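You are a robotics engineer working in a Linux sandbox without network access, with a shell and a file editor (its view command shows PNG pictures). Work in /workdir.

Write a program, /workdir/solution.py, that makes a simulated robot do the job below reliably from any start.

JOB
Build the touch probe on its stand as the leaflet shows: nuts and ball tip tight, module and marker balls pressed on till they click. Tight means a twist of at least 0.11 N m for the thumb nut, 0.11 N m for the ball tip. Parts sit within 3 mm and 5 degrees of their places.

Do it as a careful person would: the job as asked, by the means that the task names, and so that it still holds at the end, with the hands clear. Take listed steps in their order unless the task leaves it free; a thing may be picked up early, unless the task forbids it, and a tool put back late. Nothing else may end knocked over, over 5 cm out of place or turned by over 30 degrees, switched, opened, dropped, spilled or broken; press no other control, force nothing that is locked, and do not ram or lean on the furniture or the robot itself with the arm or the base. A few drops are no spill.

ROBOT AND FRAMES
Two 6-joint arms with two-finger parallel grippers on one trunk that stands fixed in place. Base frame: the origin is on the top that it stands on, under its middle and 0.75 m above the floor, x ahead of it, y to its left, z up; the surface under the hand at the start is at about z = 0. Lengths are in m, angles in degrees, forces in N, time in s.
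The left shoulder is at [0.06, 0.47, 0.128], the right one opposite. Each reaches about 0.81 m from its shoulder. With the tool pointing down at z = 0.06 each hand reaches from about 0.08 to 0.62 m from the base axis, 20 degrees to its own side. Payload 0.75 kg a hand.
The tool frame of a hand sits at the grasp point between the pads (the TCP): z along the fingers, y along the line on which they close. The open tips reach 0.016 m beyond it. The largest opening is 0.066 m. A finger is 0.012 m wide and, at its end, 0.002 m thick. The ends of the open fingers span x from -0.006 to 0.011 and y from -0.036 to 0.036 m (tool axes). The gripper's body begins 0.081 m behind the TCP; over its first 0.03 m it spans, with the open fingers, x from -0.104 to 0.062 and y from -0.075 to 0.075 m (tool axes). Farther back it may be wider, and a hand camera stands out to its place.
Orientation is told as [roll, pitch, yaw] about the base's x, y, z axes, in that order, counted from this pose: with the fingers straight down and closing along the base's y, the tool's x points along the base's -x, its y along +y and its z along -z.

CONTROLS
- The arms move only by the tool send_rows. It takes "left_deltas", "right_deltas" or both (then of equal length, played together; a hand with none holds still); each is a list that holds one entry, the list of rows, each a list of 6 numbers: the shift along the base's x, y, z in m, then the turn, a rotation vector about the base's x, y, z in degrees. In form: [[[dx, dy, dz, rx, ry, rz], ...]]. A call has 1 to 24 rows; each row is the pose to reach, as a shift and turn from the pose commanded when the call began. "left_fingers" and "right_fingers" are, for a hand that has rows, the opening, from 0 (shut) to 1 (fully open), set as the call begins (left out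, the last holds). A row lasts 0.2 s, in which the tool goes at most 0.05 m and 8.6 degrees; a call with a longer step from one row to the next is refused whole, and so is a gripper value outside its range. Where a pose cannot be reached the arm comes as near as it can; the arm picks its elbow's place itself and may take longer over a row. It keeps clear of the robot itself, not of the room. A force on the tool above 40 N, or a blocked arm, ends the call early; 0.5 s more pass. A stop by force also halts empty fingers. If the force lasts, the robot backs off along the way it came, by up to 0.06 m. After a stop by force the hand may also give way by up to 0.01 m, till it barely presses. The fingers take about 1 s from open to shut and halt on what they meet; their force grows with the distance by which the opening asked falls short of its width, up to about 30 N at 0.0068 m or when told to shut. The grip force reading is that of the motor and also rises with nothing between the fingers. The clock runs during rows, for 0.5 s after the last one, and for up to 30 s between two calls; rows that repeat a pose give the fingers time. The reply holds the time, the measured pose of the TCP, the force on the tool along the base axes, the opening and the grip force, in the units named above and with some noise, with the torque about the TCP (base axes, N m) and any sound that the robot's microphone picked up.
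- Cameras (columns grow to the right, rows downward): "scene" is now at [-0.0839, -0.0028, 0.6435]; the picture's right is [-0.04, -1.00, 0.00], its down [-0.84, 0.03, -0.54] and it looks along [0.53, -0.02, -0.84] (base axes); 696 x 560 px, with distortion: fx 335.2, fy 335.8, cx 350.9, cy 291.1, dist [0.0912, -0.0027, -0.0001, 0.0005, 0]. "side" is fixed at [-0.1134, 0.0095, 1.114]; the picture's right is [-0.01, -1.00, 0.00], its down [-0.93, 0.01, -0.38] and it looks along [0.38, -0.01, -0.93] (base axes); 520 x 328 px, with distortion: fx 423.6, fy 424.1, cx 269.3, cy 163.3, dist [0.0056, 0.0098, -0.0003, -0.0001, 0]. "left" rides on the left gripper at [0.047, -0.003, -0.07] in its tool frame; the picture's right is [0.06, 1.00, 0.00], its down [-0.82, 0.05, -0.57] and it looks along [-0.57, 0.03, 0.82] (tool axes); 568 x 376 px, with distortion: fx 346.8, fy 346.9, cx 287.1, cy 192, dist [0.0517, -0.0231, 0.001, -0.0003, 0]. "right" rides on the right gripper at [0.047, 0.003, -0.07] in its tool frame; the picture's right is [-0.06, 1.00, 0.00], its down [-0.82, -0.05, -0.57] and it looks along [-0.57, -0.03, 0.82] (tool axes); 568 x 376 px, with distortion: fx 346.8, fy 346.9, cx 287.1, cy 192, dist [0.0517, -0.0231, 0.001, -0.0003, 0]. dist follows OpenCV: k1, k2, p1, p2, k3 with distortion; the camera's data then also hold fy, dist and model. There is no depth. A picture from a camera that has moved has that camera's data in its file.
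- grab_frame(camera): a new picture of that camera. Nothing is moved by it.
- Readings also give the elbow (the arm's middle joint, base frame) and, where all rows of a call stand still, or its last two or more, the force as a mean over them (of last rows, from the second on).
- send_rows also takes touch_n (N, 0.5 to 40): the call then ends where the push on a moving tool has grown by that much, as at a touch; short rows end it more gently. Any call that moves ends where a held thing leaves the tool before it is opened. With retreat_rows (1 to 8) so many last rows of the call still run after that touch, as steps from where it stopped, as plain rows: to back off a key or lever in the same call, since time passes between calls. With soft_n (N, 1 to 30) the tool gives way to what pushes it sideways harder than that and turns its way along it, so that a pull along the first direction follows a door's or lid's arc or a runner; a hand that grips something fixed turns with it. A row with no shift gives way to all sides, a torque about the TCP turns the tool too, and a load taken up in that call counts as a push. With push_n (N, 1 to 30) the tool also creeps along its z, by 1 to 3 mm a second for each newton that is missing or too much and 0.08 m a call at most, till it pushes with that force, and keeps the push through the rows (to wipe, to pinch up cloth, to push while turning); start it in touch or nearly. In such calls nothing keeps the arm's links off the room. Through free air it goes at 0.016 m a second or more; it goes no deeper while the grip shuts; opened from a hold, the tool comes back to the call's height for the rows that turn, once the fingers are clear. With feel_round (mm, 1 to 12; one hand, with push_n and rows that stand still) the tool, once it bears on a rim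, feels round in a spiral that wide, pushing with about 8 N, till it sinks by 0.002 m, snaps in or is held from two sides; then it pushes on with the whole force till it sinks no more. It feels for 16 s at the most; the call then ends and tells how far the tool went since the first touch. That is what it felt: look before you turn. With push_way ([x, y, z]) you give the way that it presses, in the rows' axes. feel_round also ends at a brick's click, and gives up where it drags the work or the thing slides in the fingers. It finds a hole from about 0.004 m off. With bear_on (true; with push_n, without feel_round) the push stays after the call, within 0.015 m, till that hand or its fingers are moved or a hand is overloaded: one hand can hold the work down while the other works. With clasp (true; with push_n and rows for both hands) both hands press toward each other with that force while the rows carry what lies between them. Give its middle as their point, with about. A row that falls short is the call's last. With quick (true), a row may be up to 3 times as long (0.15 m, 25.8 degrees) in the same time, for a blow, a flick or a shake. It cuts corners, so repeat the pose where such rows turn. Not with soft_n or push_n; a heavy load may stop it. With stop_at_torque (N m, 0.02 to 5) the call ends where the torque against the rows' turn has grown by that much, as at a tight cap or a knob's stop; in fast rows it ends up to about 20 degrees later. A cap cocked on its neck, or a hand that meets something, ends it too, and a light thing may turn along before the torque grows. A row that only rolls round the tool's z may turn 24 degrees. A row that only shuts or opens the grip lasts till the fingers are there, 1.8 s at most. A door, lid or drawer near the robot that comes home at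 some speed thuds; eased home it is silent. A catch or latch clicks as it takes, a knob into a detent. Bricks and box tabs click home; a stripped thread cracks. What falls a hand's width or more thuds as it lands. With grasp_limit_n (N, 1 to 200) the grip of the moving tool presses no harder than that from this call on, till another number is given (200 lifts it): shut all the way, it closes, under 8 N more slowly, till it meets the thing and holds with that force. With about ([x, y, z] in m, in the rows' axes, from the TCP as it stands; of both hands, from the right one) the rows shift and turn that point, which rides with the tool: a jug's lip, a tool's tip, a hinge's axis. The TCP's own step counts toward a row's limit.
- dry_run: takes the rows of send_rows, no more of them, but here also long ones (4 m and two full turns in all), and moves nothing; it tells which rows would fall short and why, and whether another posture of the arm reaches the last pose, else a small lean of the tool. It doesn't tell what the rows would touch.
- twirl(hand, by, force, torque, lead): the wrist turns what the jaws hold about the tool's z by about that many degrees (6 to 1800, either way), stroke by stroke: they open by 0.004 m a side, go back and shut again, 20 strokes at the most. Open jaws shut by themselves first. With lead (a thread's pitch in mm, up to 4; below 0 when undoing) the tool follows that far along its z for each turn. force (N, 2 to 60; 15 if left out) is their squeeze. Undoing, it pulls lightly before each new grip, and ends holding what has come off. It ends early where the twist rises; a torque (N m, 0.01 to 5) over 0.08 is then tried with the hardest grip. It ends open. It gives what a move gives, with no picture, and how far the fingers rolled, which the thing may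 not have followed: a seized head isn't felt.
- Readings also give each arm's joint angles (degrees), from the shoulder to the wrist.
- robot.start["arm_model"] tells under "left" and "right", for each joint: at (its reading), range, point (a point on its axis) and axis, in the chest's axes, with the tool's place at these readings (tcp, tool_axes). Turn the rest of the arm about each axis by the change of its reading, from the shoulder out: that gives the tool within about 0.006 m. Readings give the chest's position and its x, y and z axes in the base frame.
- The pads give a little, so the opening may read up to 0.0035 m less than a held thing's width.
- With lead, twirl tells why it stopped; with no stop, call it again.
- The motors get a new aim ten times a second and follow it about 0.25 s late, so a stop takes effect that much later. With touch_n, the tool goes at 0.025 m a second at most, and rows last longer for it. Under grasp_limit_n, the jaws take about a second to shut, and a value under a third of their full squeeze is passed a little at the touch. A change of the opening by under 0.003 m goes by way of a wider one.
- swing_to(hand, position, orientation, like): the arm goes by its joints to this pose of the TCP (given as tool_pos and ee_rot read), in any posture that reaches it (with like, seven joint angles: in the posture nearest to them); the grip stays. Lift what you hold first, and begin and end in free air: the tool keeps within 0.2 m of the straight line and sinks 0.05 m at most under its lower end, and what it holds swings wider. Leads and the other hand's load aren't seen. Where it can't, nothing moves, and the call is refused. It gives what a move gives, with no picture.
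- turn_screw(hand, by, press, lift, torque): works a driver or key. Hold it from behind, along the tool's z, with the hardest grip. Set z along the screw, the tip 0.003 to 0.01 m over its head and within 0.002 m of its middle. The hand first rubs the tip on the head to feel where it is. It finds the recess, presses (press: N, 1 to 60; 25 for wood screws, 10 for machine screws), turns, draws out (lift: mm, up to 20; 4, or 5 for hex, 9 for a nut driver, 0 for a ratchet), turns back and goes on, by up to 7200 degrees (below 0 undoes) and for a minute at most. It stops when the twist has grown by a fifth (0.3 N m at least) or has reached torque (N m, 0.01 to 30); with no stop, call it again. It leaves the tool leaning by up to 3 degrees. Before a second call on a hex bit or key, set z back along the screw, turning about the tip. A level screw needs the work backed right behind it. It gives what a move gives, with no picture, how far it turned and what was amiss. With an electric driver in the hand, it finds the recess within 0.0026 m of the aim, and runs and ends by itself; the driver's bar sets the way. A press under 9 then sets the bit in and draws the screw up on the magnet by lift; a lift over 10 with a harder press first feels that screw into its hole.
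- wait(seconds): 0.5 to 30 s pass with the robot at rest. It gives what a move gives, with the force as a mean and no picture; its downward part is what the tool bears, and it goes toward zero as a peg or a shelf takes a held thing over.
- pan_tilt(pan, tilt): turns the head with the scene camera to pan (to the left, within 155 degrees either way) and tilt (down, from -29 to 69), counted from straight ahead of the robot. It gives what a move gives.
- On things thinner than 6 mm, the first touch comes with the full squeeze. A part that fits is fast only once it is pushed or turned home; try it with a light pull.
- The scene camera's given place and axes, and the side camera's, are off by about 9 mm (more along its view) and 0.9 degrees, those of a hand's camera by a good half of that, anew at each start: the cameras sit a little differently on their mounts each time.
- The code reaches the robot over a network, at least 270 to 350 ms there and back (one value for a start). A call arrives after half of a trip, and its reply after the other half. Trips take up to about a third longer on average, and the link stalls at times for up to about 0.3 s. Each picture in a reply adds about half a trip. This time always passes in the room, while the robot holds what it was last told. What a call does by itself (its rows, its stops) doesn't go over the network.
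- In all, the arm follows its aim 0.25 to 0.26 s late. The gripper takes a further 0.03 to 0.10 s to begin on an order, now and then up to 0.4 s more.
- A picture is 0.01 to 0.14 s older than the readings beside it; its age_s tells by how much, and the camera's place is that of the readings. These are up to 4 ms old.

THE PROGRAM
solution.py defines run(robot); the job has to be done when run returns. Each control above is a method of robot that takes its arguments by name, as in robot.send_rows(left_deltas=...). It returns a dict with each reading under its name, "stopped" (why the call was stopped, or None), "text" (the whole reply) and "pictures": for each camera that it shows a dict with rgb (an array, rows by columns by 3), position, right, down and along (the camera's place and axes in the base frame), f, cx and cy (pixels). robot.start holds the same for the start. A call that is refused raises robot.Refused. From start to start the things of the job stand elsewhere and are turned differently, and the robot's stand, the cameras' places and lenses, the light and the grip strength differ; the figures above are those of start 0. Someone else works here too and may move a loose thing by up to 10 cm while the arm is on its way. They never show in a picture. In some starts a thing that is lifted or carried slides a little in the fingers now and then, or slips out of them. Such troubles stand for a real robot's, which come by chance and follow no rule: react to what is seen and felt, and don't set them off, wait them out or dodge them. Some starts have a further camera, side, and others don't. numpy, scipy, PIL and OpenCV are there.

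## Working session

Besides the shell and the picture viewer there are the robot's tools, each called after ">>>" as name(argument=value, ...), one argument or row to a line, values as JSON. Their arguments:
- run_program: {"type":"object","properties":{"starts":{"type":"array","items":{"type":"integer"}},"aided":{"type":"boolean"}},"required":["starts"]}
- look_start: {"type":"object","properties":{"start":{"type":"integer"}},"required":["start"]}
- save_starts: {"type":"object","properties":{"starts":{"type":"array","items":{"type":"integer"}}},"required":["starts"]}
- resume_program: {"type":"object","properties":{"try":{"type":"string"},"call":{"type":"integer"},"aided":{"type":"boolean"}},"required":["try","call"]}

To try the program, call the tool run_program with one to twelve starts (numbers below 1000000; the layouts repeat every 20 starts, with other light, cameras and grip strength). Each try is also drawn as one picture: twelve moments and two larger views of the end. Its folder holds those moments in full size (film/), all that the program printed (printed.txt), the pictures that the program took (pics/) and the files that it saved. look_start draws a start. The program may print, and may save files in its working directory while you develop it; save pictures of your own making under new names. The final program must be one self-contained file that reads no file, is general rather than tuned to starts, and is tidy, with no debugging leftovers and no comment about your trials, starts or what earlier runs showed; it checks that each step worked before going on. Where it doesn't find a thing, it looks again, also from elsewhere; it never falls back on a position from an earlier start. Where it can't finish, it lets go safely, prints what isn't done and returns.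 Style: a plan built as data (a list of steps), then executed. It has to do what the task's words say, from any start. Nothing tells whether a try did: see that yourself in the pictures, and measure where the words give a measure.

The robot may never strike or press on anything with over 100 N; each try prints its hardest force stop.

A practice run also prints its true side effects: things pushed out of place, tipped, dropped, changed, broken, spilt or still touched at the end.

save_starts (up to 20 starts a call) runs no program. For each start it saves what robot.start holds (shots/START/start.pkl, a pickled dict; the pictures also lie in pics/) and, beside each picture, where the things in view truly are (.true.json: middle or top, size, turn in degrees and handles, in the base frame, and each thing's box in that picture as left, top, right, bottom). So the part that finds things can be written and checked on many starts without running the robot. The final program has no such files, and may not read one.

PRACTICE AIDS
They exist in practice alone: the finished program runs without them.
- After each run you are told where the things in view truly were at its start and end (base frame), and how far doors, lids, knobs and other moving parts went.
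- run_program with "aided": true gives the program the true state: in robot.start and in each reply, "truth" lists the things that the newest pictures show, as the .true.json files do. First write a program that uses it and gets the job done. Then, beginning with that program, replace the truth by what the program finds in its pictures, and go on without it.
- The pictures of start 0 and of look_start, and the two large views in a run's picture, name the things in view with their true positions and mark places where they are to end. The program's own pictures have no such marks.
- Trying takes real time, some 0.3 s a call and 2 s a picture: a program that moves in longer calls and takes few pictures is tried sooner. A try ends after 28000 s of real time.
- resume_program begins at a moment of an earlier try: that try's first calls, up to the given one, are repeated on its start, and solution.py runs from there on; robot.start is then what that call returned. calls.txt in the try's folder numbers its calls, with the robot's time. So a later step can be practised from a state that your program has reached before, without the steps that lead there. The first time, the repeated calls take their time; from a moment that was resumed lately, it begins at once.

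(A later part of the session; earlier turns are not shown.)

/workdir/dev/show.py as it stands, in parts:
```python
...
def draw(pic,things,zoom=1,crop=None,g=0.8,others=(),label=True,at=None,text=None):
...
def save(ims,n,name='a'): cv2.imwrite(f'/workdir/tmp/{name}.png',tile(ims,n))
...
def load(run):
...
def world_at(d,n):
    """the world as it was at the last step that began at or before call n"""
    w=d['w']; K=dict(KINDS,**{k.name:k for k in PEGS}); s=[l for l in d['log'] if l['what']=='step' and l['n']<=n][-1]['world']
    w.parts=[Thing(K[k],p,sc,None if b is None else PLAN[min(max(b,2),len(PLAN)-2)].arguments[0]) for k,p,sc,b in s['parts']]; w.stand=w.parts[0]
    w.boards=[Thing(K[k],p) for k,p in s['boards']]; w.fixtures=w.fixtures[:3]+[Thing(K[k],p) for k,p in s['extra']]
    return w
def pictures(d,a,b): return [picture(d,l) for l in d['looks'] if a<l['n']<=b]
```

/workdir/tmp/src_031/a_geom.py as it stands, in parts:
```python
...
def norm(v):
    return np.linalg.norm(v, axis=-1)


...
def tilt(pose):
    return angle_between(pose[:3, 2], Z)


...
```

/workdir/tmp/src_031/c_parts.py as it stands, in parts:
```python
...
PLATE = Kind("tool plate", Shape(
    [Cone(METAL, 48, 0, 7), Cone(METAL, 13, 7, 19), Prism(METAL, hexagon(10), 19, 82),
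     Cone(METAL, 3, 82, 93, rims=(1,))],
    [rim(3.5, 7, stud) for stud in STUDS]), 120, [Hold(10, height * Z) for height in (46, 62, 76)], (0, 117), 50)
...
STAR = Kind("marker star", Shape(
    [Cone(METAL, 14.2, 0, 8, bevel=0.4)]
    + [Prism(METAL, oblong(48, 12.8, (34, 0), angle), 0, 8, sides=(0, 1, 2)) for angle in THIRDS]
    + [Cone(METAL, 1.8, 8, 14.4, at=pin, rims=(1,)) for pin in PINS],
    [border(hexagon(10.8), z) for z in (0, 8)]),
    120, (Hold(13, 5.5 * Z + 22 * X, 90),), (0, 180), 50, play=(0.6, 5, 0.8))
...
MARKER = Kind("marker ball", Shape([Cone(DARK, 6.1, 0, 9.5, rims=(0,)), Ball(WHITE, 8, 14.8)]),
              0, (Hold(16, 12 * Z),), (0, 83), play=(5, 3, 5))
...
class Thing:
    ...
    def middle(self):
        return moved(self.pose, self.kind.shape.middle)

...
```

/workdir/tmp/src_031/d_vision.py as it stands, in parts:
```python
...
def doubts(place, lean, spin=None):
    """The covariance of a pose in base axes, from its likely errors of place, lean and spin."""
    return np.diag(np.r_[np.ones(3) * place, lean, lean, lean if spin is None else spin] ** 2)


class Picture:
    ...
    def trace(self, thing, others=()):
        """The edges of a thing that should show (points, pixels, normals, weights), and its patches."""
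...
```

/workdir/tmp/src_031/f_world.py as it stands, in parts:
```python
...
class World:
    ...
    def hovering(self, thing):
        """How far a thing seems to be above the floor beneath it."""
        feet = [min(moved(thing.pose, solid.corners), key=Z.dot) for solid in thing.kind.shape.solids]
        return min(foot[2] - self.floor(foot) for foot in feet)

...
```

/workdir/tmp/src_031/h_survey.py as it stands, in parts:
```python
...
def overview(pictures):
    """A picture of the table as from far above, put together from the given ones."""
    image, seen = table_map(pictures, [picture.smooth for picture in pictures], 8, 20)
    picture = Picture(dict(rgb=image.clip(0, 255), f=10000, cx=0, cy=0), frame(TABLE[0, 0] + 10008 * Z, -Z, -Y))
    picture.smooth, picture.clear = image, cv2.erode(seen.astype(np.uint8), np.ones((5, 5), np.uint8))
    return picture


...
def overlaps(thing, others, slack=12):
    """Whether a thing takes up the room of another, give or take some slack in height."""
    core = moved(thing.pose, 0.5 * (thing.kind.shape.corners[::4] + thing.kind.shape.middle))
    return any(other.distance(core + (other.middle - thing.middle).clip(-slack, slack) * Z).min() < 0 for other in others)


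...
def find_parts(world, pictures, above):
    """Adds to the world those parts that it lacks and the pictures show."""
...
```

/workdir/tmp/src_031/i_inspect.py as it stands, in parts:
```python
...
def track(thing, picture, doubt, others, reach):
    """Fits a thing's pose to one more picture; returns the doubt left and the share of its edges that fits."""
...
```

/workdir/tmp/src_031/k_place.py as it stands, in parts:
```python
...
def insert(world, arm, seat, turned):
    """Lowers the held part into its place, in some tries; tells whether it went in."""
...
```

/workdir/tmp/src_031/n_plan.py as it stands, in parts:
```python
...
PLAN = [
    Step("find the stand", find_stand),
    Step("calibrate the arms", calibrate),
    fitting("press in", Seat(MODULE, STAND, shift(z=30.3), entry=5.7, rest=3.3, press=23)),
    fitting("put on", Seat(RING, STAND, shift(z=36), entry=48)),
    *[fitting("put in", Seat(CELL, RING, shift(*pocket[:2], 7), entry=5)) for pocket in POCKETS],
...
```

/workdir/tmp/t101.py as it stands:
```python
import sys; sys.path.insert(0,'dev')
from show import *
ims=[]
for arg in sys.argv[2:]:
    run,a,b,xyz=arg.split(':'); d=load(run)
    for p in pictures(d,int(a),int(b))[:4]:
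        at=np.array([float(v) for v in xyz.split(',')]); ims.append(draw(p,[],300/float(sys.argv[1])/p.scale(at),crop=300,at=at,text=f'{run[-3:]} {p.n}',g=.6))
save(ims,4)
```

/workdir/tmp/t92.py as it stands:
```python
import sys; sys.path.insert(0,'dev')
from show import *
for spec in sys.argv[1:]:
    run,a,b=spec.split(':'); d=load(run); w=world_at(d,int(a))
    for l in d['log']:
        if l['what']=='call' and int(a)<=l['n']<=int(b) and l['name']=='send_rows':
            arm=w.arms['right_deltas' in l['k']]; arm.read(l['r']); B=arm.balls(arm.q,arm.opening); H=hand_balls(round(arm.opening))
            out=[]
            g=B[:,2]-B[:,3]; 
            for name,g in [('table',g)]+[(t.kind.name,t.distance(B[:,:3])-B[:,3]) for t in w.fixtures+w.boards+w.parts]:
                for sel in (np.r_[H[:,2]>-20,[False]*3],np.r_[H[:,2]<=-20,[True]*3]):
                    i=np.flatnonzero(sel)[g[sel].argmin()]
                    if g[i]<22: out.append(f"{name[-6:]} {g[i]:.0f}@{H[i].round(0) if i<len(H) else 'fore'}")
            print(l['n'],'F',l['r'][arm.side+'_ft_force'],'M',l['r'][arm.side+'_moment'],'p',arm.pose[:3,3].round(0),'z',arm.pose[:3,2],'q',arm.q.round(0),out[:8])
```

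```bash
cd /workdir && python tmp/t92.py 031_start124:292:297 031_start137:144:150 031_start137:160:166 031_start127:1334:1337 | cut -c1-330
```

```text
293 F [-5.1, -2.0, -0.7] M [0.08, -0.08, 0.04] p [ 556. -334.   70.] z [ 0.23 -0.24 -0.94] q [  23.  -48.   67.  -21.   65. -101.] []
294 F [-5.8, -1.9, 13.4] M [0.29, -0.08, 0.09] p [ 559. -332.   68.] z [ 0.25 -0.23 -0.94] q [  23.  -48.   68.  -21.   63. -101.] []
296 F [-1.0, -4.0, 17.0] M [0.9, -0.09, 0.07] p [ 573. -355.   40.] z [ 0.26 -0.25 -0.93] q [ 20. -45.  68. -23.  59. -99.] ['d cell 16@[ -1. -18.  14.   1.]']
297 F [-1.2, -0.8, -0.6] M [0.06, -0.16, 0.05] p [ 574. -357.   40.] z [ 0.26 -0.25 -0.93] q [ 20. -45.  68. -23.  59. -99.] ['d cell 18@[ -1. -22.  14.   1.]']
144 F [5.3, -1.3, 0.2] M [0.06, 0.05, -0.03] p [389. 368.  99.] z [-0.  0. -1.] q [-18. -76. 101.   3.  67.   9.] []
146 F [-9.9, 4.0, 5.3] M [-0.52, -1.13, -0.06] p [459. 333.  77.] z [-0.43  0.22 -0.87] q [-21. -41.  56.   7. 106.   7.] []
147 F [-2.9, 0.0, 13.5] M [-0.78, -2.18, -0.16] p [461. 329.  66.] z [-0.42  0.22 -0.88] q [-22. -41.  57.   6. 104.   7.] []
149 F [1.3, 0.7, 2.4] M [0.08, 0.1, 0.0] p [440. 344.  37.] z [-0.45  0.22 -0.87] q [-21. -42.  67.   7.  97.   6.] ['board 15@[-1. 18. 14.  1.]', 'module 5@[ -1. -18.  14.   1.]', 'module 17@[  2.  28. -22.   7.]']
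150 F [-10.5, 3.7, 14.6] M [-1.02, -2.62, -0.09] p [443. 341.  34.] z [-0.43  0.21 -0.88] q [-21. -42.  67.   6.  96.   6.] ['table 20@[-1. 18. 14.  1.]', 'board 12@[-1. 18. 14.  1.]', 'module 6@[ -1. -18.  14.   1.]', 'module 16@[  2.  28. -22.   7.]']
161 F [-7.0, 3.2, -0.3] M [-0.04, -0.1, 0.02] p [459. 334.  73.] z [-0.46  0.22 -0.86] q [-21. -40.  55.   6. 107.   8.] []
162 F [-6.2, 1.9, 12.5] M [-0.77, -2.02, -0.06] p [462. 332.  69.] z [-0.44  0.21 -0.87] q [-21. -40.  56.   6. 105.   7.] []
164 F [-0.6, 0.5, 4.8] M [-0.2, -0.56, -0.06] p [439. 343.  36.] z [-0.47  0.21 -0.86] q [-21. -41.  66.   6.  98.   7.] ['table 21@[-1. 18. 14.  1.]', 'board 13@[-1. 18. 14.  1.]', 'module 7@[  8. -18.  14.   1.]', 'module 18@[  2.  28. -22.   7.]']
165 F [-4.8, 0.8, 12.9] M [-0.63, -1.81, -0.07] p [442. 341.  32.] z [-0.44  0.2  -0.87] q [-21. -42.  66.   6.  96.   7.] ['table 18@[-1. 18. 14.  1.]', 'board 10@[-1. 18. 14.  1.]', 'module 7@[-1. 18. 14.  1.]', 'module 17@[  2.  28. -22.   7.]']
166 F [-9.4, 2.1, 13.4] M [-0.9, -2.52, -0.16] p [442. 341.  30.] z [-0.44  0.2  -0.87] q [-21. -42.  67.   6.  96.   7.] ['table 15@[-1. 18. 14.  1.]', 'board 7@[-1. 18. 14.  1.]', 'module 7@[-1. 18. 14.  1.]', 'module 15@[  2.  28. -22.   7.]']
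1334 F [-0.2, -2.5, 1.8] M [0.04, 0.03, 0.04] p [235. -84.  26.] z [ 0.29 -0.57 -0.77] q [ 75. -37.  63. -20.  97. -10.] ['table 10@[-1. 13. 14.  1.]', 'stand 12@[ -1. -13.  14.   1.]', 'r ring 20@[-10. -26. -34.  10.]', ' plate 21@[-10. -26. -34.  10.]', 'mb nut 19@[-15. -69. -87.   6.]', 'r star 7@[  7. -60. -97.  16.]', 'r ba
1335 F [-2.1, -2.6, 7.1] M [0.01, 0.14, -0.04] p [234. -84.  16.] z [ 0.29 -0.58 -0.76] q [ 75. -36.  63. -20.  96.  -9.] ['table 1@[-1. 13. 14.  1.]', 'table 15@[ -8.  23. -22.   7.]', 'stand 11@[ -3. -16.   2.   3.]', 'stand 17@[ -8. -23. -22.   7.]', 'r ring 20@[-10. -26. -34.  10.]', 'mb nut 19@[-15. -69. -87.   6.]', 'r sta
1336 F [-2.1, -1.7, 9.0] M [-0.01, 0.1, -0.03] p [235. -83.  16.] z [ 0.29 -0.57 -0.77] q [ 75. -36.  63. -20.  96.  -9.] ['table 1@[-1. 13. 14.  1.]', 'table 15@[ -8.  23. -22.   7.]', 'stand 10@[ -3. -16.   2.   3.]', 'stand 18@[ -8. -23. -22.   7.]', 'r ring 20@[-10. -26. -34.  10.]', 'mb nut 19@[-15. -69. -87.   6.]', 'r sta
1337 F [-1.8, -0.7, 11.4] M [0.01, 0.11, -0.01] p [235. -83.  16.] z [ 0.29 -0.57 -0.77] q [ 75. -36.  63. -20.  96.  -9.] ['table 1@[-1. 12. 14.  1.]', 'table 15@[ -8.  22. -22.   7.]', 'stand 11@[ -3. -15.   2.   3.]', 'stand 18@[ -8. -22. -22.   7.]', 'r ring 20@[-10. -26. -34.  10.]', 'mb nut 19@[-15. -69. -87.   6.]', 'r st
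```

```bash
cd /workdir && python tmp/t101.py 150 031_start124:403:415:376,-148,7 031_start124:411:422:376,-148,7 031_start124:423:438:376,-148,7
```

```text
(no output)
```

View /workdir/tmp/a.png

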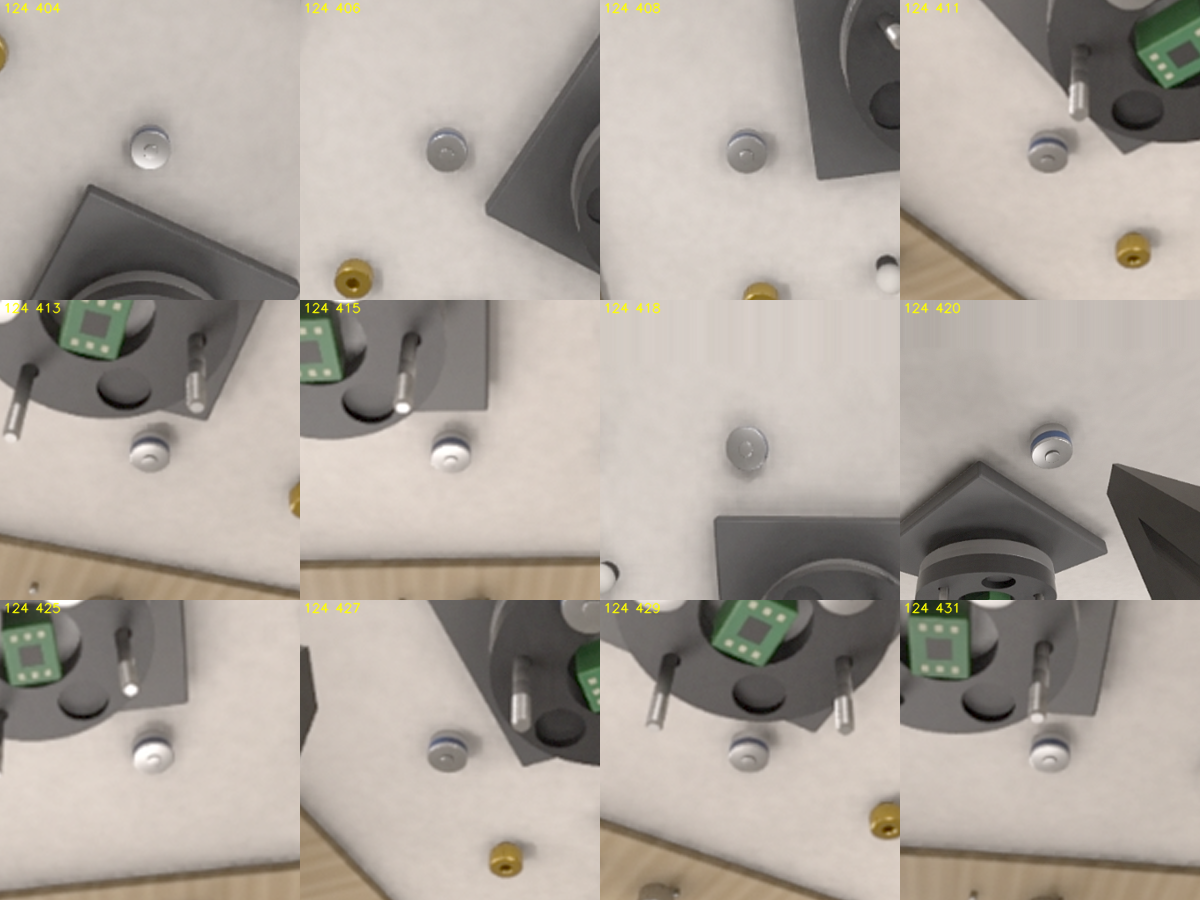

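```bash
cd /workdir && cat > dev/t_search.py <<'EOF'
"""python dev/t_search.py PART/OF [RUN:n ...] : repeats the recorded look_around searches"""
import sys; sys.path.insert(0,'/workdir/dev')
from show import *
import re,h_survey
def cases(runs):
    for run in runs:
        d=load(run); lost=set(); notes=[l for l in d['log'] if l['what']=='note']; seen=[]
        for l in d['log']:
            if l['what']=='step': n0,i=l['n'],l['i']
            if l['what']=='note' and 'Mishap' in l['text'] and ('lost' in l['text'] or 'left the' in l['text']): lost.add(PLAN[i].arguments[0].kind)
            if l['what']=='note' and l['text'].startswith('look_around'):
                if ONLY and f"{run[9:]}:{l['n']}" not in ONLY: continue
                w=world_at(d,n0); w.seat=PLAN[i].arguments[0]; kind=w.seat.kind; w.fallen=set(lost); w.phantoms=[]
                T=[t for c in d['log'] if c['what']=='call' and n0<c['n']<=l['n'] for t in c['r'].get('truth') or [] if t['name']==kind.name]
                T=[(1000*np.array(t['centre']),t['tilt']) for t in T if all(norm(1000*np.array(t['centre'])-p.middle)>20 for p in w.parts if p.kind is kind)]
                if not T and kind is MARKER:
                    J=[[float(x) for x in re.findall(r'-?\d+\.?\d*',m['text'])[:5]] for m in notes if m['n']>l['n'] and m['text'].startswith('judge ball')]
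                    T=[(np.array(j[:3]),j[3]) for j in J if j[4]>.5 and all(norm(j[:3]-p.middle)>20 for p in w.parts if p.kind is kind)]
                if not T or sum(k is kind and norm(p-T[0][0])<5 for k,p in seen)>1: continue
                seen.append((kind,T[0][0]))
                N={c['n'] for c in d['log'] if c['what']=='call' and 'look_around' in c['by']}
                yield f"{run[9:]}:{l['n']}",w,kind,[p for p in pictures(d,n0,l['n']) if p.n in N],T[0]
ONLY=[a for a in sys.argv[2:] if ':' in a]
RUNS=[r[14:] for r in sorted(glob.glob('/workdir/runs/031*')+glob.glob('/workdir/runs/029*')) if not ONLY or any(r[23:]==o.split(':')[0] for o in ONLY)]
if __name__=='__main__':
    k,m=map(int,sys.argv[1].split('/'))
    for name,w,kind,P,(at,tl) in cases(RUNS[k::m]):
        t=time.time(); old=list(w.parts); find_parts(w,P,overview(P)); new=[p for p in w.parts if p not in old and p.kind is kind]
        ok=any(norm(p.middle-at)<(32 if kind in(STAR,PLATE) else 15) for p in new)
        print('ok ' if ok else 'BAD',name,kind.name[-5:],at.round(),tl,'| got',[(p.middle.round(),round(tilt(p.pose)),round(float(p.score),2)) for p in new],f'{time.time()-t:.0f}s',flush=True)
EOF
timeout 570 python dev/t_search.py 0/2 > tmp/d1.txt 2>&1 & timeout 570 python dev/t_search.py 1/2 > tmp/d2.txt 2>&1; wait; cat tmp/d1.txt tmp/d2.txt | sed 's/array//g' | sort
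```

```text
BAD 113:726 b nut [258.   3.  88.] 0 | got [(([256.,  63.,  79.]), 0, 0.73)] 50s
BAD 113:892 b nut [225.  35.  82.] 0 | got [(([288.,  26.,  79.]), 0, 0.6)] 57s
BAD 127:296  cell [ 222. -445.    7.] 0 | got [(([198., -13.,  -1.]), 0, 0.4)] 2s
BAD 127:312  cell [ 222. -445.    7.] 0 | got [(([198., -20.,   3.]), 0, 0.42)] 2s
ok  101:126 odule [429.  75.  12.] 0 | got [(([424.,  76.,  11.]), 0, 0.65)] 1s
ok  101:254  cell [ 179. -155.    7.] 0 | got [(([ 174., -155.,    7.]), 0, 0.55)] 1s
ok  101:588 b nut [235. -78.   8.] 0 | got [(([229., -77.,   7.]), 0, 0.61)] 1s
ok  103:197  cell [ 472. -145.    7.] 0 | got [(([ 470., -141.,    3.]), 0, 0.53)] 1s
ok  103:245  cell [ 546. -102.    7.] 0 | got [(([543., -99.,   7.]), 0, 0.56)] 1s
ok  105:166  ring [329.  49.  39.] 28 | got [(([335.,  47.,  41.]), 30, 0.57)] 112s
ok  105:200  ring [413.  27.   6.] 180 | got [(([419.,  27.,   6.]), 0, 0.52)] 1s
ok  105:220  ring [422.  94.   6.] 180 | got [(([428.,  94.,   6.]), 0, 0.52)] 1s
ok  108:1170  ball [ 235. -397.    7.] 84.0 | got [(([ 236., -397.,    8.]), 83, 0.42)] 5s
ok  108:277  cell [434. 132.   7.] 0 | got [(([441., 133.,  11.]), 0, 0.52)] 1s
ok  108:565 b nut [467.  29.  10.] 90 | got [(([475.,  29.,  10.]), 90, 0.49)] 45s
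ok  113:540 b nut [262.  81.  88.] 0 | got [(([261.,  77.,  88.]), 0, 0.76)] 52s
ok  113:699 b nut [262.  18.  88.] 0 | got [(([261.,  15.,  88.]), 0, 0.75)] 50s
ok  113:753 b nut [255.  10.  88.] 0 | got [(([254.,   6.,  88.]), 0, 0.75)] 51s
ok  113:791 b nut [254.  10.  88.] 0 | got [(([254.,   6.,  88.]), 0, 0.75)] 52s
ok  115:1081  ball [169. -79.   6.] 78.0 | got [(([167., -79.,   8.]), 83, 0.46)] 23s
ok  115:1171  ball [ 409. -181.    7.] 82 | got [(([ 414., -178.,    8.]), 83, 0.45)] 26s
ok  115:1313  ball [ 159. -122.    5.] 82.0 | got [(([ 158., -124.,    8.]), 83, 0.45)] 22s
ok  115:194  ring [397. 368.  14.] 0 | got [(([397., 371.,  14.]), 0, 0.65)] 1s
ok  124:142 odule [307. -58.  46.] 90 | got [(([307., -57.,  45.]), 90, 0.36)] 88s
ok  124:218  ring [453. 169.  19.] 6 | got [(([456., 167.,  18.]), 0, 0.53)] 1s
ok  127:143 odule [329. -48.  47.] 7 | got [(([328., -49.,  46.]), 0, 0.58)] 91s
ok  127:203  ring [332.  33.  26.] 26 | got [(([330.,  30.,  25.]), 30, 0.53)] 101s
ok  127:438  cell [295. -50.  50.] 0 | got [(([292., -52.,  54.]), 0, 0.73)] 60s
ok  127:479  cell [347. -79.  50.] 0 | got [(([345., -81.,  50.]), 0, 0.71)] 68s
ok  127:589  bush [ 454. -140.    8.] 90 | got [(([ 454., -140.,    5.]), 0, 0.6)] 1s
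ok  127:654  bush [359. -71.  69.] 0 | got [(([357., -72.,  69.]), 0, 0.81)] 41s
ok  127:715 b nut [367. 107.  10.] 90 | got [(([366., 107.,   7.]), 0, 0.62)] 1s
ok  127:799 b nut [294.  -7.  24.] 90 | got [(([291.,  -7.,  24.]), 150, 0.46)] 43s
ok  127:858 b nut [238. -42.  10.] 55 | got [(([237., -43.,   3.]), 0, 0.55)] 1s
ok  127:932  stem [ 427. -222.   28.] 0 | got [(([ 427., -223.,   28.]), 0, 0.85)] 1s
```

```bash
cd /workdir && cat > tmp/t102.py <<'EOF'
import sys; sys.path.insert(0,'dev')
from t_search import *
C=[]; _m=h_survey.matches
def m(kind,poses,views,*a,**k):
    r=_m(kind,poses,views,*a,**k)
    if len(views)>1: C.extend((t,views,t.score) for t in r[:10])
    return r
h_survey.matches=m; ims=[]
for name,w,kind,P,(at,tl) in cases(RUNS):
    C.clear(); old=list(w.parts); find_parts(w,P,overview(P)); w.parts=old; print(name,kind.name,at,tl)
    C.sort(key=lambda c:-c[0].score); L=[]
    for c in C:
        if all(norm(c[0].middle-o[0].middle)>10 for o in L): L.append(c)
    for t,V,raw in L[:7]+[c for c in L[7:] if norm(c[0].middle-at)<15][:1]:
        g=Thing(kind,t.pose); doubt=doubts(1.5,8 if tilt(t.pose)%180>1 else .4,8); M=[]
        for p in V: doubt,sh=track(g,p,doubt,old,2.5); M.append((g.score,sh,p.trace(g,old).weights.sum()/p.trace(g).weights.sum()))
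        print('  ','*' if norm(t.middle-at)<15 else ' ',t.middle.round(),round(tilt(t.pose)),f'{t.score:.2f} raw {raw:.2f} hover {w.hovering(t):.0f}',overlaps(t,w.loose),overlaps(t,w.assembly,0),np.mean(M,0))
        ims+=[draw(p,[t],3,crop=130,others=old,text=f'{t.score:.2f}') for p in V[:2]]
    ims+=[0*ims[0]]*(-len(ims)%8)
save(ims,8)
EOF
python tmp/t102.py 0/1 124:415 124:438 136:143
```

```text
124:415 load cell [ 376. -148.    7.] 0
     [297. -51.  52.] 0 0.66 raw 0.66 hover -4 False True [0.67 0.76 0.76]
     [349. -23.  52.] 0 0.62 raw 0.62 hover -4 False True [0.68 0.79 0.8 ]
     [ 384. -106.   15.] 150 0.42 raw 0.46 hover -8 False True [0.38 0.33 0.9 ]
     [ 275. -108.   13.] 180 0.37 raw 0.41 hover -8 False True [0.43 0.37 0.78]
     [276.   4.  15.] 150 0.34 raw 0.37 hover -8 False True [0.45 0.32 0.9 ]
     [ 379. -118.   31.] 150 0.33 raw 0.35 hover 8 False False [0.36 0.35 1.  ]
     [386.   2.  15.] 150 0.31 raw 0.34 hover -8 False True [0.38 0.4  0.75]
124:438 load cell [ 376. -148.    7.] 0
     [349. -22.  52.] 0 0.69 raw 0.69 hover -4 False True [0.7  0.82 0.74]
     [297. -51.  52.] 0 0.68 raw 0.68 hover -4 False True [0.67 0.75 0.69]
     [ 386. -106.   15.] 150 0.41 raw 0.44 hover -8 False True [0.42 0.4  0.94]
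     [282.  14.  27.] 150 0.35 raw 0.38 hover 5 False False [0.33 0.32 0.82]
     [ 276. -108.   15.] 150 0.33 raw 0.36 hover -8 False True [0.44 0.41 0.86]
     [386.   3.  13.] 0 0.33 raw 0.33 hover -8 False True [0.34 0.33 0.82]
     [277.  -1.  17.] 120 0.32 raw 0.35 hover -8 False True [0.41 0.4  0.72]
136:143 amplifier module [319.  61.  48.] 24
   * [326.  66.  47.] 0 0.45 raw 0.45 hover 0 False False [0.41 0.49 0.97]
     [326. 111.   2.] 90 0.19 raw 0.21 hover -8 False True [0.1  0.31 0.39]
     [390. 111.   3.] 180 0.18 raw 0.20 hover -8 False True [0.34 0.37 0.61]
     [333. 110.  26.] 150 0.17 raw 0.19 hover 10 False False [0.21 0.43 1.  ]
     [282. 110.   3.] 180 0.17 raw 0.18 hover -8 False True [0.27 0.39 0.39]
     [345. 111.   3.] 45 0.16 raw 0.18 hover -22 False True [0.02 0.3  0.31]
     [397.  -2.   3.] 180 0.15 raw 0.17 hover -8 False True [0.31 0.3  0.43]
```

View /workdir/tmp/a.png

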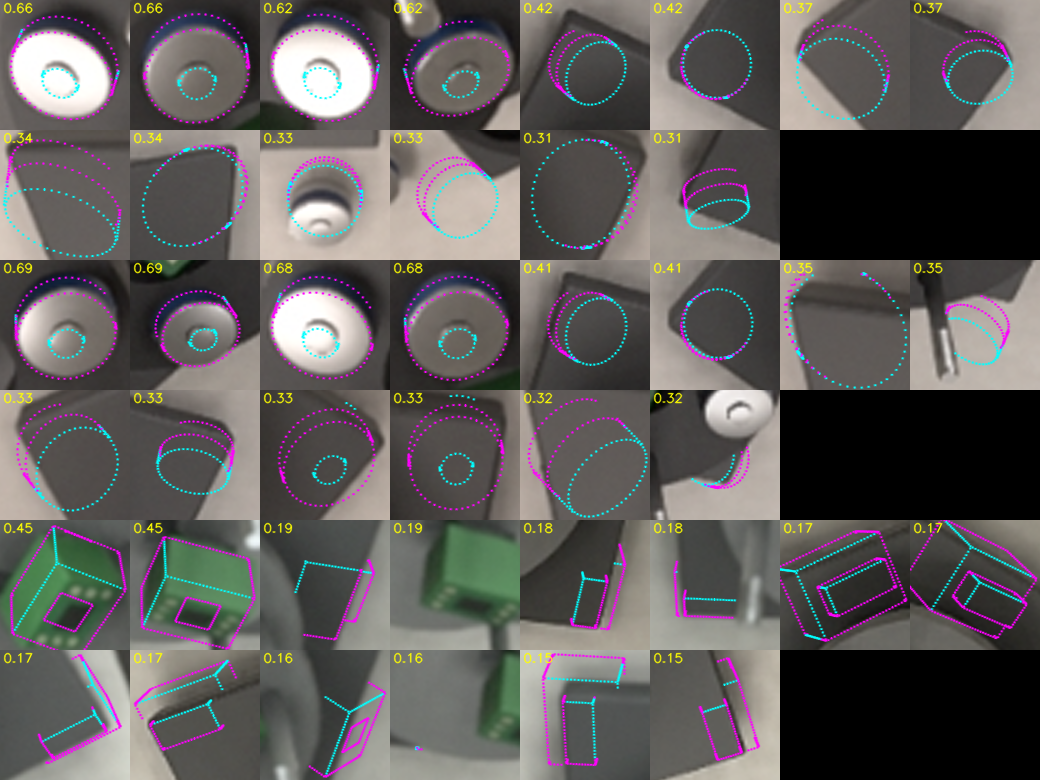

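```bash
cd /workdir && wc -l src/*.py && cat src/a_geom.py src/b_solids.py src/c_parts.py
```

```text
   120 src/a_geom.py
   170 src/b_solids.py
   106 src/c_parts.py
   201 src/d_vision.py
   268 src/e_arm.py
   156 src/f_world.py
   102 src/g_calibrate.py
   179 src/h_survey.py
   118 src/i_inspect.py
   147 src/j_grasp.py
   210 src/k_place.py
    58 src/l_screw.py
    65 src/m_turn.py
   141 src/n_plan.py
  2041 total
"""Builds the touch probe on its stand, as the leaflet shows.

Lengths are in millimetres and angles in degrees; poses are 4 x 4 matrices.
"""
import itertools
from collections import namedtuple
from contextlib import suppress
from copy import copy
from dataclasses import dataclass
from functools import cached_property, lru_cache
from operator import attrgetter

import cv2
import numpy as np
from scipy.optimize import least_squares
from scipy.spatial.transform import Rotation

# ---------------------------------------------------------------- poses

X, Y, Z = np.eye(3)
RAD = np.pi / 180


def unit(v):
    return v / np.maximum(np.linalg.norm(v, axis=-1, keepdims=True), 1e-12)


def norm(v):
    return np.linalg.norm(v, axis=-1)


def wrap(angle, period=360.0):
    return (angle + period / 2) % period - period / 2


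def shift(x=0.0, y=0.0, z=0.0):
    pose = np.eye(4)
    pose[:3, 3] = x, y, z
    return pose


def turn(rotvec):
    pose = np.eye(4)
    pose[:3, :3] = cv2.Rodrigues(np.asarray(rotvec, float) * RAD)[0]
    return pose


def spun(axis, angle):
    """A turn about the x, y or z axis, given by its index."""
    pose, i, j = np.eye(4), (axis + 1) % 3, (axis + 2) % 3
    pose[i, i] = pose[j, j] = np.cos(angle * RAD)
    pose[j, i] = np.sin(angle * RAD)
    pose[i, j] = -pose[j, i]
    return pose


def nudge(step):
    """The pose of a shift followed by a rotation vector."""
    return shift(*step[:3]) @ turn(step[3:6])


def inv(pose):
    back = np.eye(4)
    back[:3, :3] = pose[:3, :3].T
    back[:3, 3] = -pose[:3, 3] @ pose[:3, :3]
    return back


def moved(pose, points):
    return np.asarray(points, float) @ pose[:3, :3].T + pose[:3, 3]


def rotvec(pose):
    return Rotation.from_matrix(pose[:3, :3]).as_rotvec(degrees=True)


def step_between(start, end):
    """Shift and rotation vector, in base axes, that lead from one pose to another."""
    return np.r_[end[:3, 3] - start[:3, 3], rotvec(end @ inv(start))]


def stepped(start, step):
    end = turn(step[3:]) @ start
    end[:3, 3] = start[:3, 3] + step[:3]
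    return end


def about(point, step):
    """The motion, in base axes, that turns about a point and shifts it."""
    return shift(*point) @ nudge(step) @ shift(*-point)


def frame(origin, z_axis, x_hint=X):
    """A pose with the given z axis, its x axis as near as can be to the hint."""
    z_axis = unit(np.asarray(z_axis, float))
    y_axis = np.cross(z_axis, x_hint)
    y_axis = unit(y_axis if np.linalg.norm(y_axis) > 1e-3 else np.cross(z_axis, np.roll(x_hint, 1)))
    pose = shift(*origin)
    pose[:3, :3] = np.c_[np.cross(y_axis, z_axis), y_axis, z_axis]
    return pose


def heading(angle):
    angle = np.asarray(angle, float) * RAD
    return np.stack([np.cos(angle), np.sin(angle), 0 * angle], -1)


def bearing(v):
    return np.arctan2(v[1], v[0]) / RAD


def angle_between(a, b):
    return np.arccos(np.clip(unit(a) @ unit(b), -1, 1)) / RAD


def tilt(pose):
    return angle_between(pose[:3, 2], Z)


DOWN = turn(180 * Y)
from a_geom import *

# ---------------------------------------------------------------- solids
# A solid is convex and of one colour. It has bounding planes, patches (points on its surface, with
# normals as long as the area they stand for), and it gives points and tangents on its edges.


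def samples(length):
    """How many points stand for an edge of this length."""
    return int(min(max(round(2.2 * length ** 0.75), 2), 110))


def line_points(start, end):
    count = samples(norm(end - start))
    share = (np.arange(count)[:, None] + 0.5) / count
    return np.hstack([start + share * (end - start), 0 * share + unit(end - start)])


def circle_points(centre, radius, axes=np.eye(3)):
    angles = np.linspace(0, 360, samples(6.3 * radius), endpoint=False)
    return np.hstack([centre + radius * heading(angles) @ axes.T, heading(angles + 90) @ axes.T])


def outside(across, along):
    """The distance from a solid, given the distances from its side and from its nearer end."""
    return np.hypot(np.maximum(across, 0), np.maximum(along, 0)) + np.minimum(np.maximum(across, along), 0)


class Cone:
    """An upright cylinder or truncated cone."""

    def __init__(self, colour, radius, low, high, top_radius=None, at=(0, 0), rims=(0, 1), bevel=0.25):
        self.colour, self.radii = colour, (radius, top_radius or radius)
        self.ends = np.array([[at[0], at[1], low], [at[0], at[1], high]], float)
        self.slope = (self.radii[0] - self.radii[1]) / (high - low)
        self.rims = [circle_points(self.ends[i] + (1 - 2 * i) * bevel * Z, self.radii[i] - bevel) for i in rims]
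        around = heading(np.arange(0, 360, 10 if radius > 20 else 20))
        self.corners = np.concatenate([end + r * around for end, r in zip(self.ends, self.radii)])
        normals = unit(around + self.slope * Z)
        offsets = -np.sum(normals * (self.ends[0] + np.cos(np.pi / len(around)) * radius * around), 1)
        self.planes = np.r_[np.c_[normals, offsets], [[0, 0, -1, low], [0, 0, 1, -high]]]
        share = np.pi / len(around)
        self.patches = np.concatenate(
            [np.c_[self.ends.mean(0) + np.mean(self.radii) * around, normals * 2 * share * radius * (high - low)]]
            + [np.c_[end + 0.75 * r * around, 0 * around + way * share * r * r]
               for end, r, way in zip(self.ends, self.radii, (-Z, Z))])

    def edges(self, eye):
        sight = eye - self.ends[0]
        graze = (self.radii[0] - self.slope * sight[2]) / max(np.hypot(*sight[:2]), 1e-6)
        if abs(graze) >= 1:
            return self.rims
        sides = heading(bearing(sight) + np.array([-1, 1]) * np.arccos(graze) / RAD)
        return self.rims + [line_points(*(self.ends + np.outer(self.radii, side))) for side in sides]

    def distance(self, points):
        low, high = self.ends[:, 2]
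        radius = self.radii[0] - self.slope * (np.clip(points[..., 2], low, high) - low)
        return outside(norm(points[..., :2] - self.ends[0, :2]) - radius,
                       np.maximum(low - points[..., 2], points[..., 2] - high))


class Ball:
    def __init__(self, colour, radius, height):
        self.colour, self.radius, self.centre = colour, radius, height * Z
        level = np.linspace(-1, 1, 90)[:, None]
        normals = heading(137.5 * np.arange(90)) * np.sqrt(1 - level ** 2) + level * Z
        self.corners = self.centre + radius * normals
        self.planes = np.c_[normals, -normals @ self.centre - 0.96 * radius]
        self.patches = np.c_[self.corners, normals * 4 * np.pi * radius ** 2 / 45][::2]

    def edges(self, eye):
        sight = eye - self.centre
        share = min(self.radius ** 2 / (sight @ sight), 0.9)
        return [circle_points(self.centre + share * sight, self.radius * np.sqrt(1 - share),
                              frame((0, 0, 0), sight)[:3, :3])]

    def distance(self, points):
        return norm(points - self.centre) - self.radius


class Prism:
    """An upright prism on a convex outline that runs anticlockwise."""

    def __init__(self, colour, outline, low, high, sides=None):
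        self.colour, self.low, self.high = colour, low, high
        foot, top = outline + low * Z, outline + high * Z
        self.corners = np.r_[foot, top]
        runs = np.roll(outline, -1, 0) - outline
        normals = unit(np.cross(runs, Z))
        self.planes = np.r_[np.c_[normals, -np.sum(normals * foot, 1)], [[0, 0, -1, low], [0, 0, 1, -high]]]
        lines = [(ring[i], ring[i] + runs[i]) for ring in (foot, top) for i in sides or range(len(ring))]
        self.lines = [np.concatenate([line_points(*ends) for ends in lines + ([] if sides else [*zip(foot, top)])])]
        middle = outline.mean(0)
        wedges = np.cross(outline - middle, runs) / 6
        self.patches = np.concatenate([
            np.r_[np.c_[spots + (low + high) / 2 * Z, np.cross(runs, Z) * (high - low) / 3],
                  np.c_[0.7 * spots + 0.3 * middle + high * Z, wedges],
                  np.c_[0.7 * spots + 0.3 * middle + low * Z, -wedges]]
            for spots in (outline + share * runs for share in (0.2, 0.5, 0.8))])

    def edges(self, eye):
        return self.lines

    def distance(self, points):
        return outside((points @ self.planes[:-2, :3].T + self.planes[:-2, 3]).max(-1),
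                       np.maximum(self.low - points[..., 2], points[..., 2] - self.high))


def oblong(length, width, at=(0, 0), angle=0):
    corners = np.array([[-1, -1, 0], [1, -1, 0], [1, 1, 0], [-1, 1, 0]]) * [length / 2, width / 2, 0]
    return moved(spun(2, angle), corners + [at[0], at[1], 0])


def hexagon(flats):
    return heading(np.arange(30, 360, 60)) * flats / 3 ** 0.5


def rim(radius, height, at=(0, 0)):
    return circle_points(np.array([at[0], at[1], height], float), radius)


def border(outline, height):
    return np.concatenate([line_points(a + height * Z, b + height * Z)
                           for a, b in zip(outline, np.roll(outline, -1, 0))])


class Shape:
    """A rigid thing: solids, and marks on them such as the rims of holes."""

    def __init__(self, solids, marks=(), creases=0.35, faint=()):
        self.creases = creases  # the weight of an edge that isn't on its solid's outline
        self.faint = faint  # the indices of the solids that mirror their surroundings and hardly show
        self.solids, self.marks = list(solids), np.concatenate([np.zeros((0, 6)), *marks])
        self.corners = np.concatenate([solid.corners for solid in self.solids])
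        self.patches = np.concatenate([solid.patches for solid in self.solids])
        self.colours = np.concatenate([[solid.colour] * len(solid.patches) for solid in self.solids])
        self.height = self.corners[:, 2].max()
        self.radius = norm(self.corners[:, :2]).max()
        self.middle = Z * (self.height + self.corners[:, 2].min()) / 2
        self.size = norm(self.corners - self.middle).max()

    def entered(self, eye, points, margin=-0.35):
        """Where the rays from the eye through the points enter each solid, grown by the margin: 1 is at the point."""
        found = []
        for solid in self.solids:
            rate = solid.planes[:, :3] @ (points - eye).T + 1e-9
            cross = (margin - solid.planes[:, :3] @ eye - solid.planes[:, 3])[:, None] / rate
            enter = np.maximum(np.where(rate < 0, cross, 0).max(0), 0)
            found.append(np.where(enter < np.where(rate > 0, cross, np.inf).min(0), enter, np.inf))
        return np.array(found)

    def aspect(self, eye):
        """What an eye sees: edges with their weights, and patches with their areas and colours."""
        groups = [np.concatenate([np.zeros((0, 6)), *solid.edges(eye)]) for solid in self.solids]
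        owners = np.repeat(np.arange(len(groups)), [len(group) for group in groups])
        edges = np.concatenate(groups + [self.marks])
        facing = np.sum(unit(eye - self.patches[:, :3]) * self.patches[:, 3:], 1)
        front = np.flatnonzero(facing > 0.25 * norm(self.patches[:, 3:]))
        entered = self.entered(eye, np.r_[edges, self.patches[front]][:, :3])
        on_outline = np.isinf(entered[owners, np.arange(len(owners))])
        weights = np.where(on_outline, 1, self.creases) * np.where(np.isin(owners, self.faint), 0.3, 1)
        weights = np.r_[weights, np.ones(len(self.marks))]
        edge_seen, patch_seen = np.split(entered.min(0) > 1, [len(edges)])
        edge_seen, front = edge_seen & (weights > 0), front[patch_seen]
        return edges[edge_seen], weights[edge_seen], self.patches[front, :3], facing[front], self.colours[front]

    def distance(self, points):
        """Each point's distance from the shape; below zero inside it."""
        return np.min([solid.distance(points) for solid in self.solids], 0)
from b_solids import *

# ---------------------------------------------------------------- the parts of the probe
# Each part's frame lies at its foot, with z along its axis as it is built in.

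DARK, METAL, WHITE, TEAL, GREEN, RED, BRASS, BLUE, WOOD = range(9)
THIRDS = (0, 120, 240)
STUDS = [36 * heading(angle) for angle in THIRDS]
POCKETS = [34 * heading(angle + 60) for angle in THIRDS]
PINS = [50 * heading(angle) for angle in THIRDS]
Hold = namedtuple("Hold", "width spot direction", defaults=[0])  # direction: that of the fingers' closing line


@dataclass(eq=False)
class Kind:
    name: str
    shape: Shape
    period: int = 0  # the turn about its axis after which it looks the same; 0 if it is round
    holds: tuple = ()
    rests: tuple = (0,)  # the tilts at which it can rest on a table
    steady: int = 12  # the tilt from which it is sure to fall back on its foot
    reversible: bool = False
    play: tuple = (0.6, 0.8, 0.8)  # by how much it tends to turn between the fingers, about the tool's axes

    @property
    def bulky(self):
        return self.shape.radius > 30

    @property
    def flip(self):
        """The turn that puts it upside down in its place."""
        return about(self.shape.middle, np.r_[0, 0, 0, 180 * Y])


STAND = Kind("stand", Shape(
    [Prism(DARK, oblong(129.4, 129.4), 2.4, 13.4), Cone(METAL, 48.1, 25.8, 36.1)]
    + [Cone(METAL, 2.85, 36, 83, at=stud, rims=()) for stud in STUDS]
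    + [Cone(METAL, 2.85, 83, 84.2, 1.9, at=stud, rims=(1,), bevel=0) for stud in STUDS],
    [border(oblong(9.2, 19.1), 36)], creases=0), 360)
MODULE = Kind("amplifier module", Shape(
    [Prism(GREEN, oblong(19.6, 25.25), 6.1, 22.9), Prism(DARK, oblong(7.8, 18), 0, 6.1)],
    [border(oblong(9.2, 9.8), 23)]), 180, (Hold(20, 18 * Z), Hold(26, 18 * Z, 90)), (0, 90, 180, 45))
RING = Kind("sensor ring", Shape(
    [Cone(DARK, 48, 0, 12)],
    [rim(20, 0), rim(20, 12)] + [rim(3.45, z, stud) for stud in STUDS for z in (0, 12)]
    + [rim(10.45, 12, pocket) for pocket in POCKETS]), 120, (Hold(28, 7 * Z - 34 * X),), (0, 180), 50)
CELL = Kind("load cell", Shape(
    [Cone(METAL, 10.17, 0, 5.9, rims=(0,)), Cone(BLUE, 10.17, 5.9, 10.3, rims=(0,), bevel=0),
     Cone(METAL, 10.17, 10.3, 11.7, rims=(1,)), Cone(METAL, 3.55, 11.7, 14, rims=(1,))], creases=1, faint=(0, 3)),
    0, (Hold(20, 9.6 * Z),), (0, 90, 180), 30)
PLATE = Kind("tool plate", Shape(
    [Cone(METAL, 48, 0, 7), Cone(METAL, 13, 7, 19), Prism(METAL, hexagon(10), 19, 82),
     Cone(METAL, 3, 82, 93, rims=(1,))],
    [rim(3.5, 7, stud) for stud in STUDS]), 120, [Hold(10, height * Z) for height in (46, 62, 76)], (0, 117), 50)
BUSH = Kind("spring bush", Shape([Cone(TEAL, 8.07, 0, 10)], [rim(3.35, 0), rim(3.35, 10)]),
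            0, (Hold(16, 7 * Z),), (0, 90), 30, reversible=True)
NUT = Kind("thumb nut", Shape(
    [Cone(BRASS, 6.8, 0, 4.4, rims=(0,)), Cone(BRASS, 10.14, 4.4, 14.8)], [rim(3.4, 0), rim(3.4, 14.8)]),
    0, (Hold(20, 10 * Z),), (0, 90, 180), 22)
STEM = Kind("probe stem", Shape([Cone(RED, 10.42, 0, 55, bevel=0.12)], [rim(6.05, 0), rim(6.05, 55)]),
            0, (Hold(21, 36 * Z),), (0, 90), reversible=True)
STAR = Kind("marker star", Shape(
    [Cone(METAL, 14.2, 0, 8, bevel=0.4)]
    + [Prism(METAL, oblong(48, 12.8, (34, 0), angle), 0, 8, sides=(0, 1, 2)) for angle in THIRDS]
    + [Cone(METAL, 1.8, 8, 14.4, at=pin, rims=(1,)) for pin in PINS],
    [border(hexagon(10.8), z) for z in (0, 8)]),
    120, (Hold(13, 5.5 * Z + 22 * X, 90),), (0, 180), 50, play=(0.6, 5, 0.8))
TIP = Kind("ball tip", Shape(
    [Cone(METAL, 11, 0, 14), Cone(METAL, 10, 14, 18.7, 3.85, rims=()), Cone(METAL, 3.85, 18.7, 33, rims=()),
     Ball(WHITE, 8, 39.2)], [rim(3.5, 0)], creases=0.8, faint=(2,)), 0, (Hold(22, 8.5 * Z),), (0, 95), 22)
MARKER = Kind("marker ball", Shape([Cone(DARK, 6.1, 0, 9.5, rims=(0,)), Ball(WHITE, 8, 14.8)]),
              0, (Hold(16, 12 * Z),), (0, 83), play=(5, 3, 5))
BOARD = Kind("board", Shape([Prism(WOOD, oblong(269.4, 269.4), 0, 8)], creases=0), 90)
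PEGS = (Kind("pegs of kit A", Shape([Prism(DARK, oblong(25, 38, (-60, 70)), 8, 15),
                                     Cone(METAL, 4.5, 8, 18, at=(-60, -55))]), 360),
        Kind("pegs of kit B", Shape([Cone(METAL, 2.4, 8, 14, at=(x, y)) for x in (20, -35) for y in (100, 52.5, 5)]
                                    + [Cone(METAL, 5, 8, 20, at=(20, -85))]), 360))
KIT = {RING: 1, PLATE: 1, STAR: 1, MODULE: 1, STEM: 1, BUSH: 3, NUT: 3, TIP: 1, CELL: 3, MARKER: 3}


@dataclass(eq=False)
class Thing:
    kind: Kind
    pose: np.ndarray
    score: float = 1.0
    seat: object = None  # where on the stand it is built in
    tries: int = 0  # how often a hand has gone for it

    @property
    def middle(self):
        return moved(self.pose, self.kind.shape.middle)

    @property
    def bottom(self):
        return moved(self.pose, self.kind.shape.corners)[:, 2].min()

    @property
    def top(self):
        return moved(self.pose, self.kind.shape.corners)[:, 2].max()

    def distance(self, points):
        return self.kind.shape.distance(moved(inv(self.pose), points))

    def hides(self, eye, points, margin):
        back = inv(self.pose)
        return self.kind.shape.entered(moved(back, eye), moved(back, points), margin).min(0) < 0.99
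```

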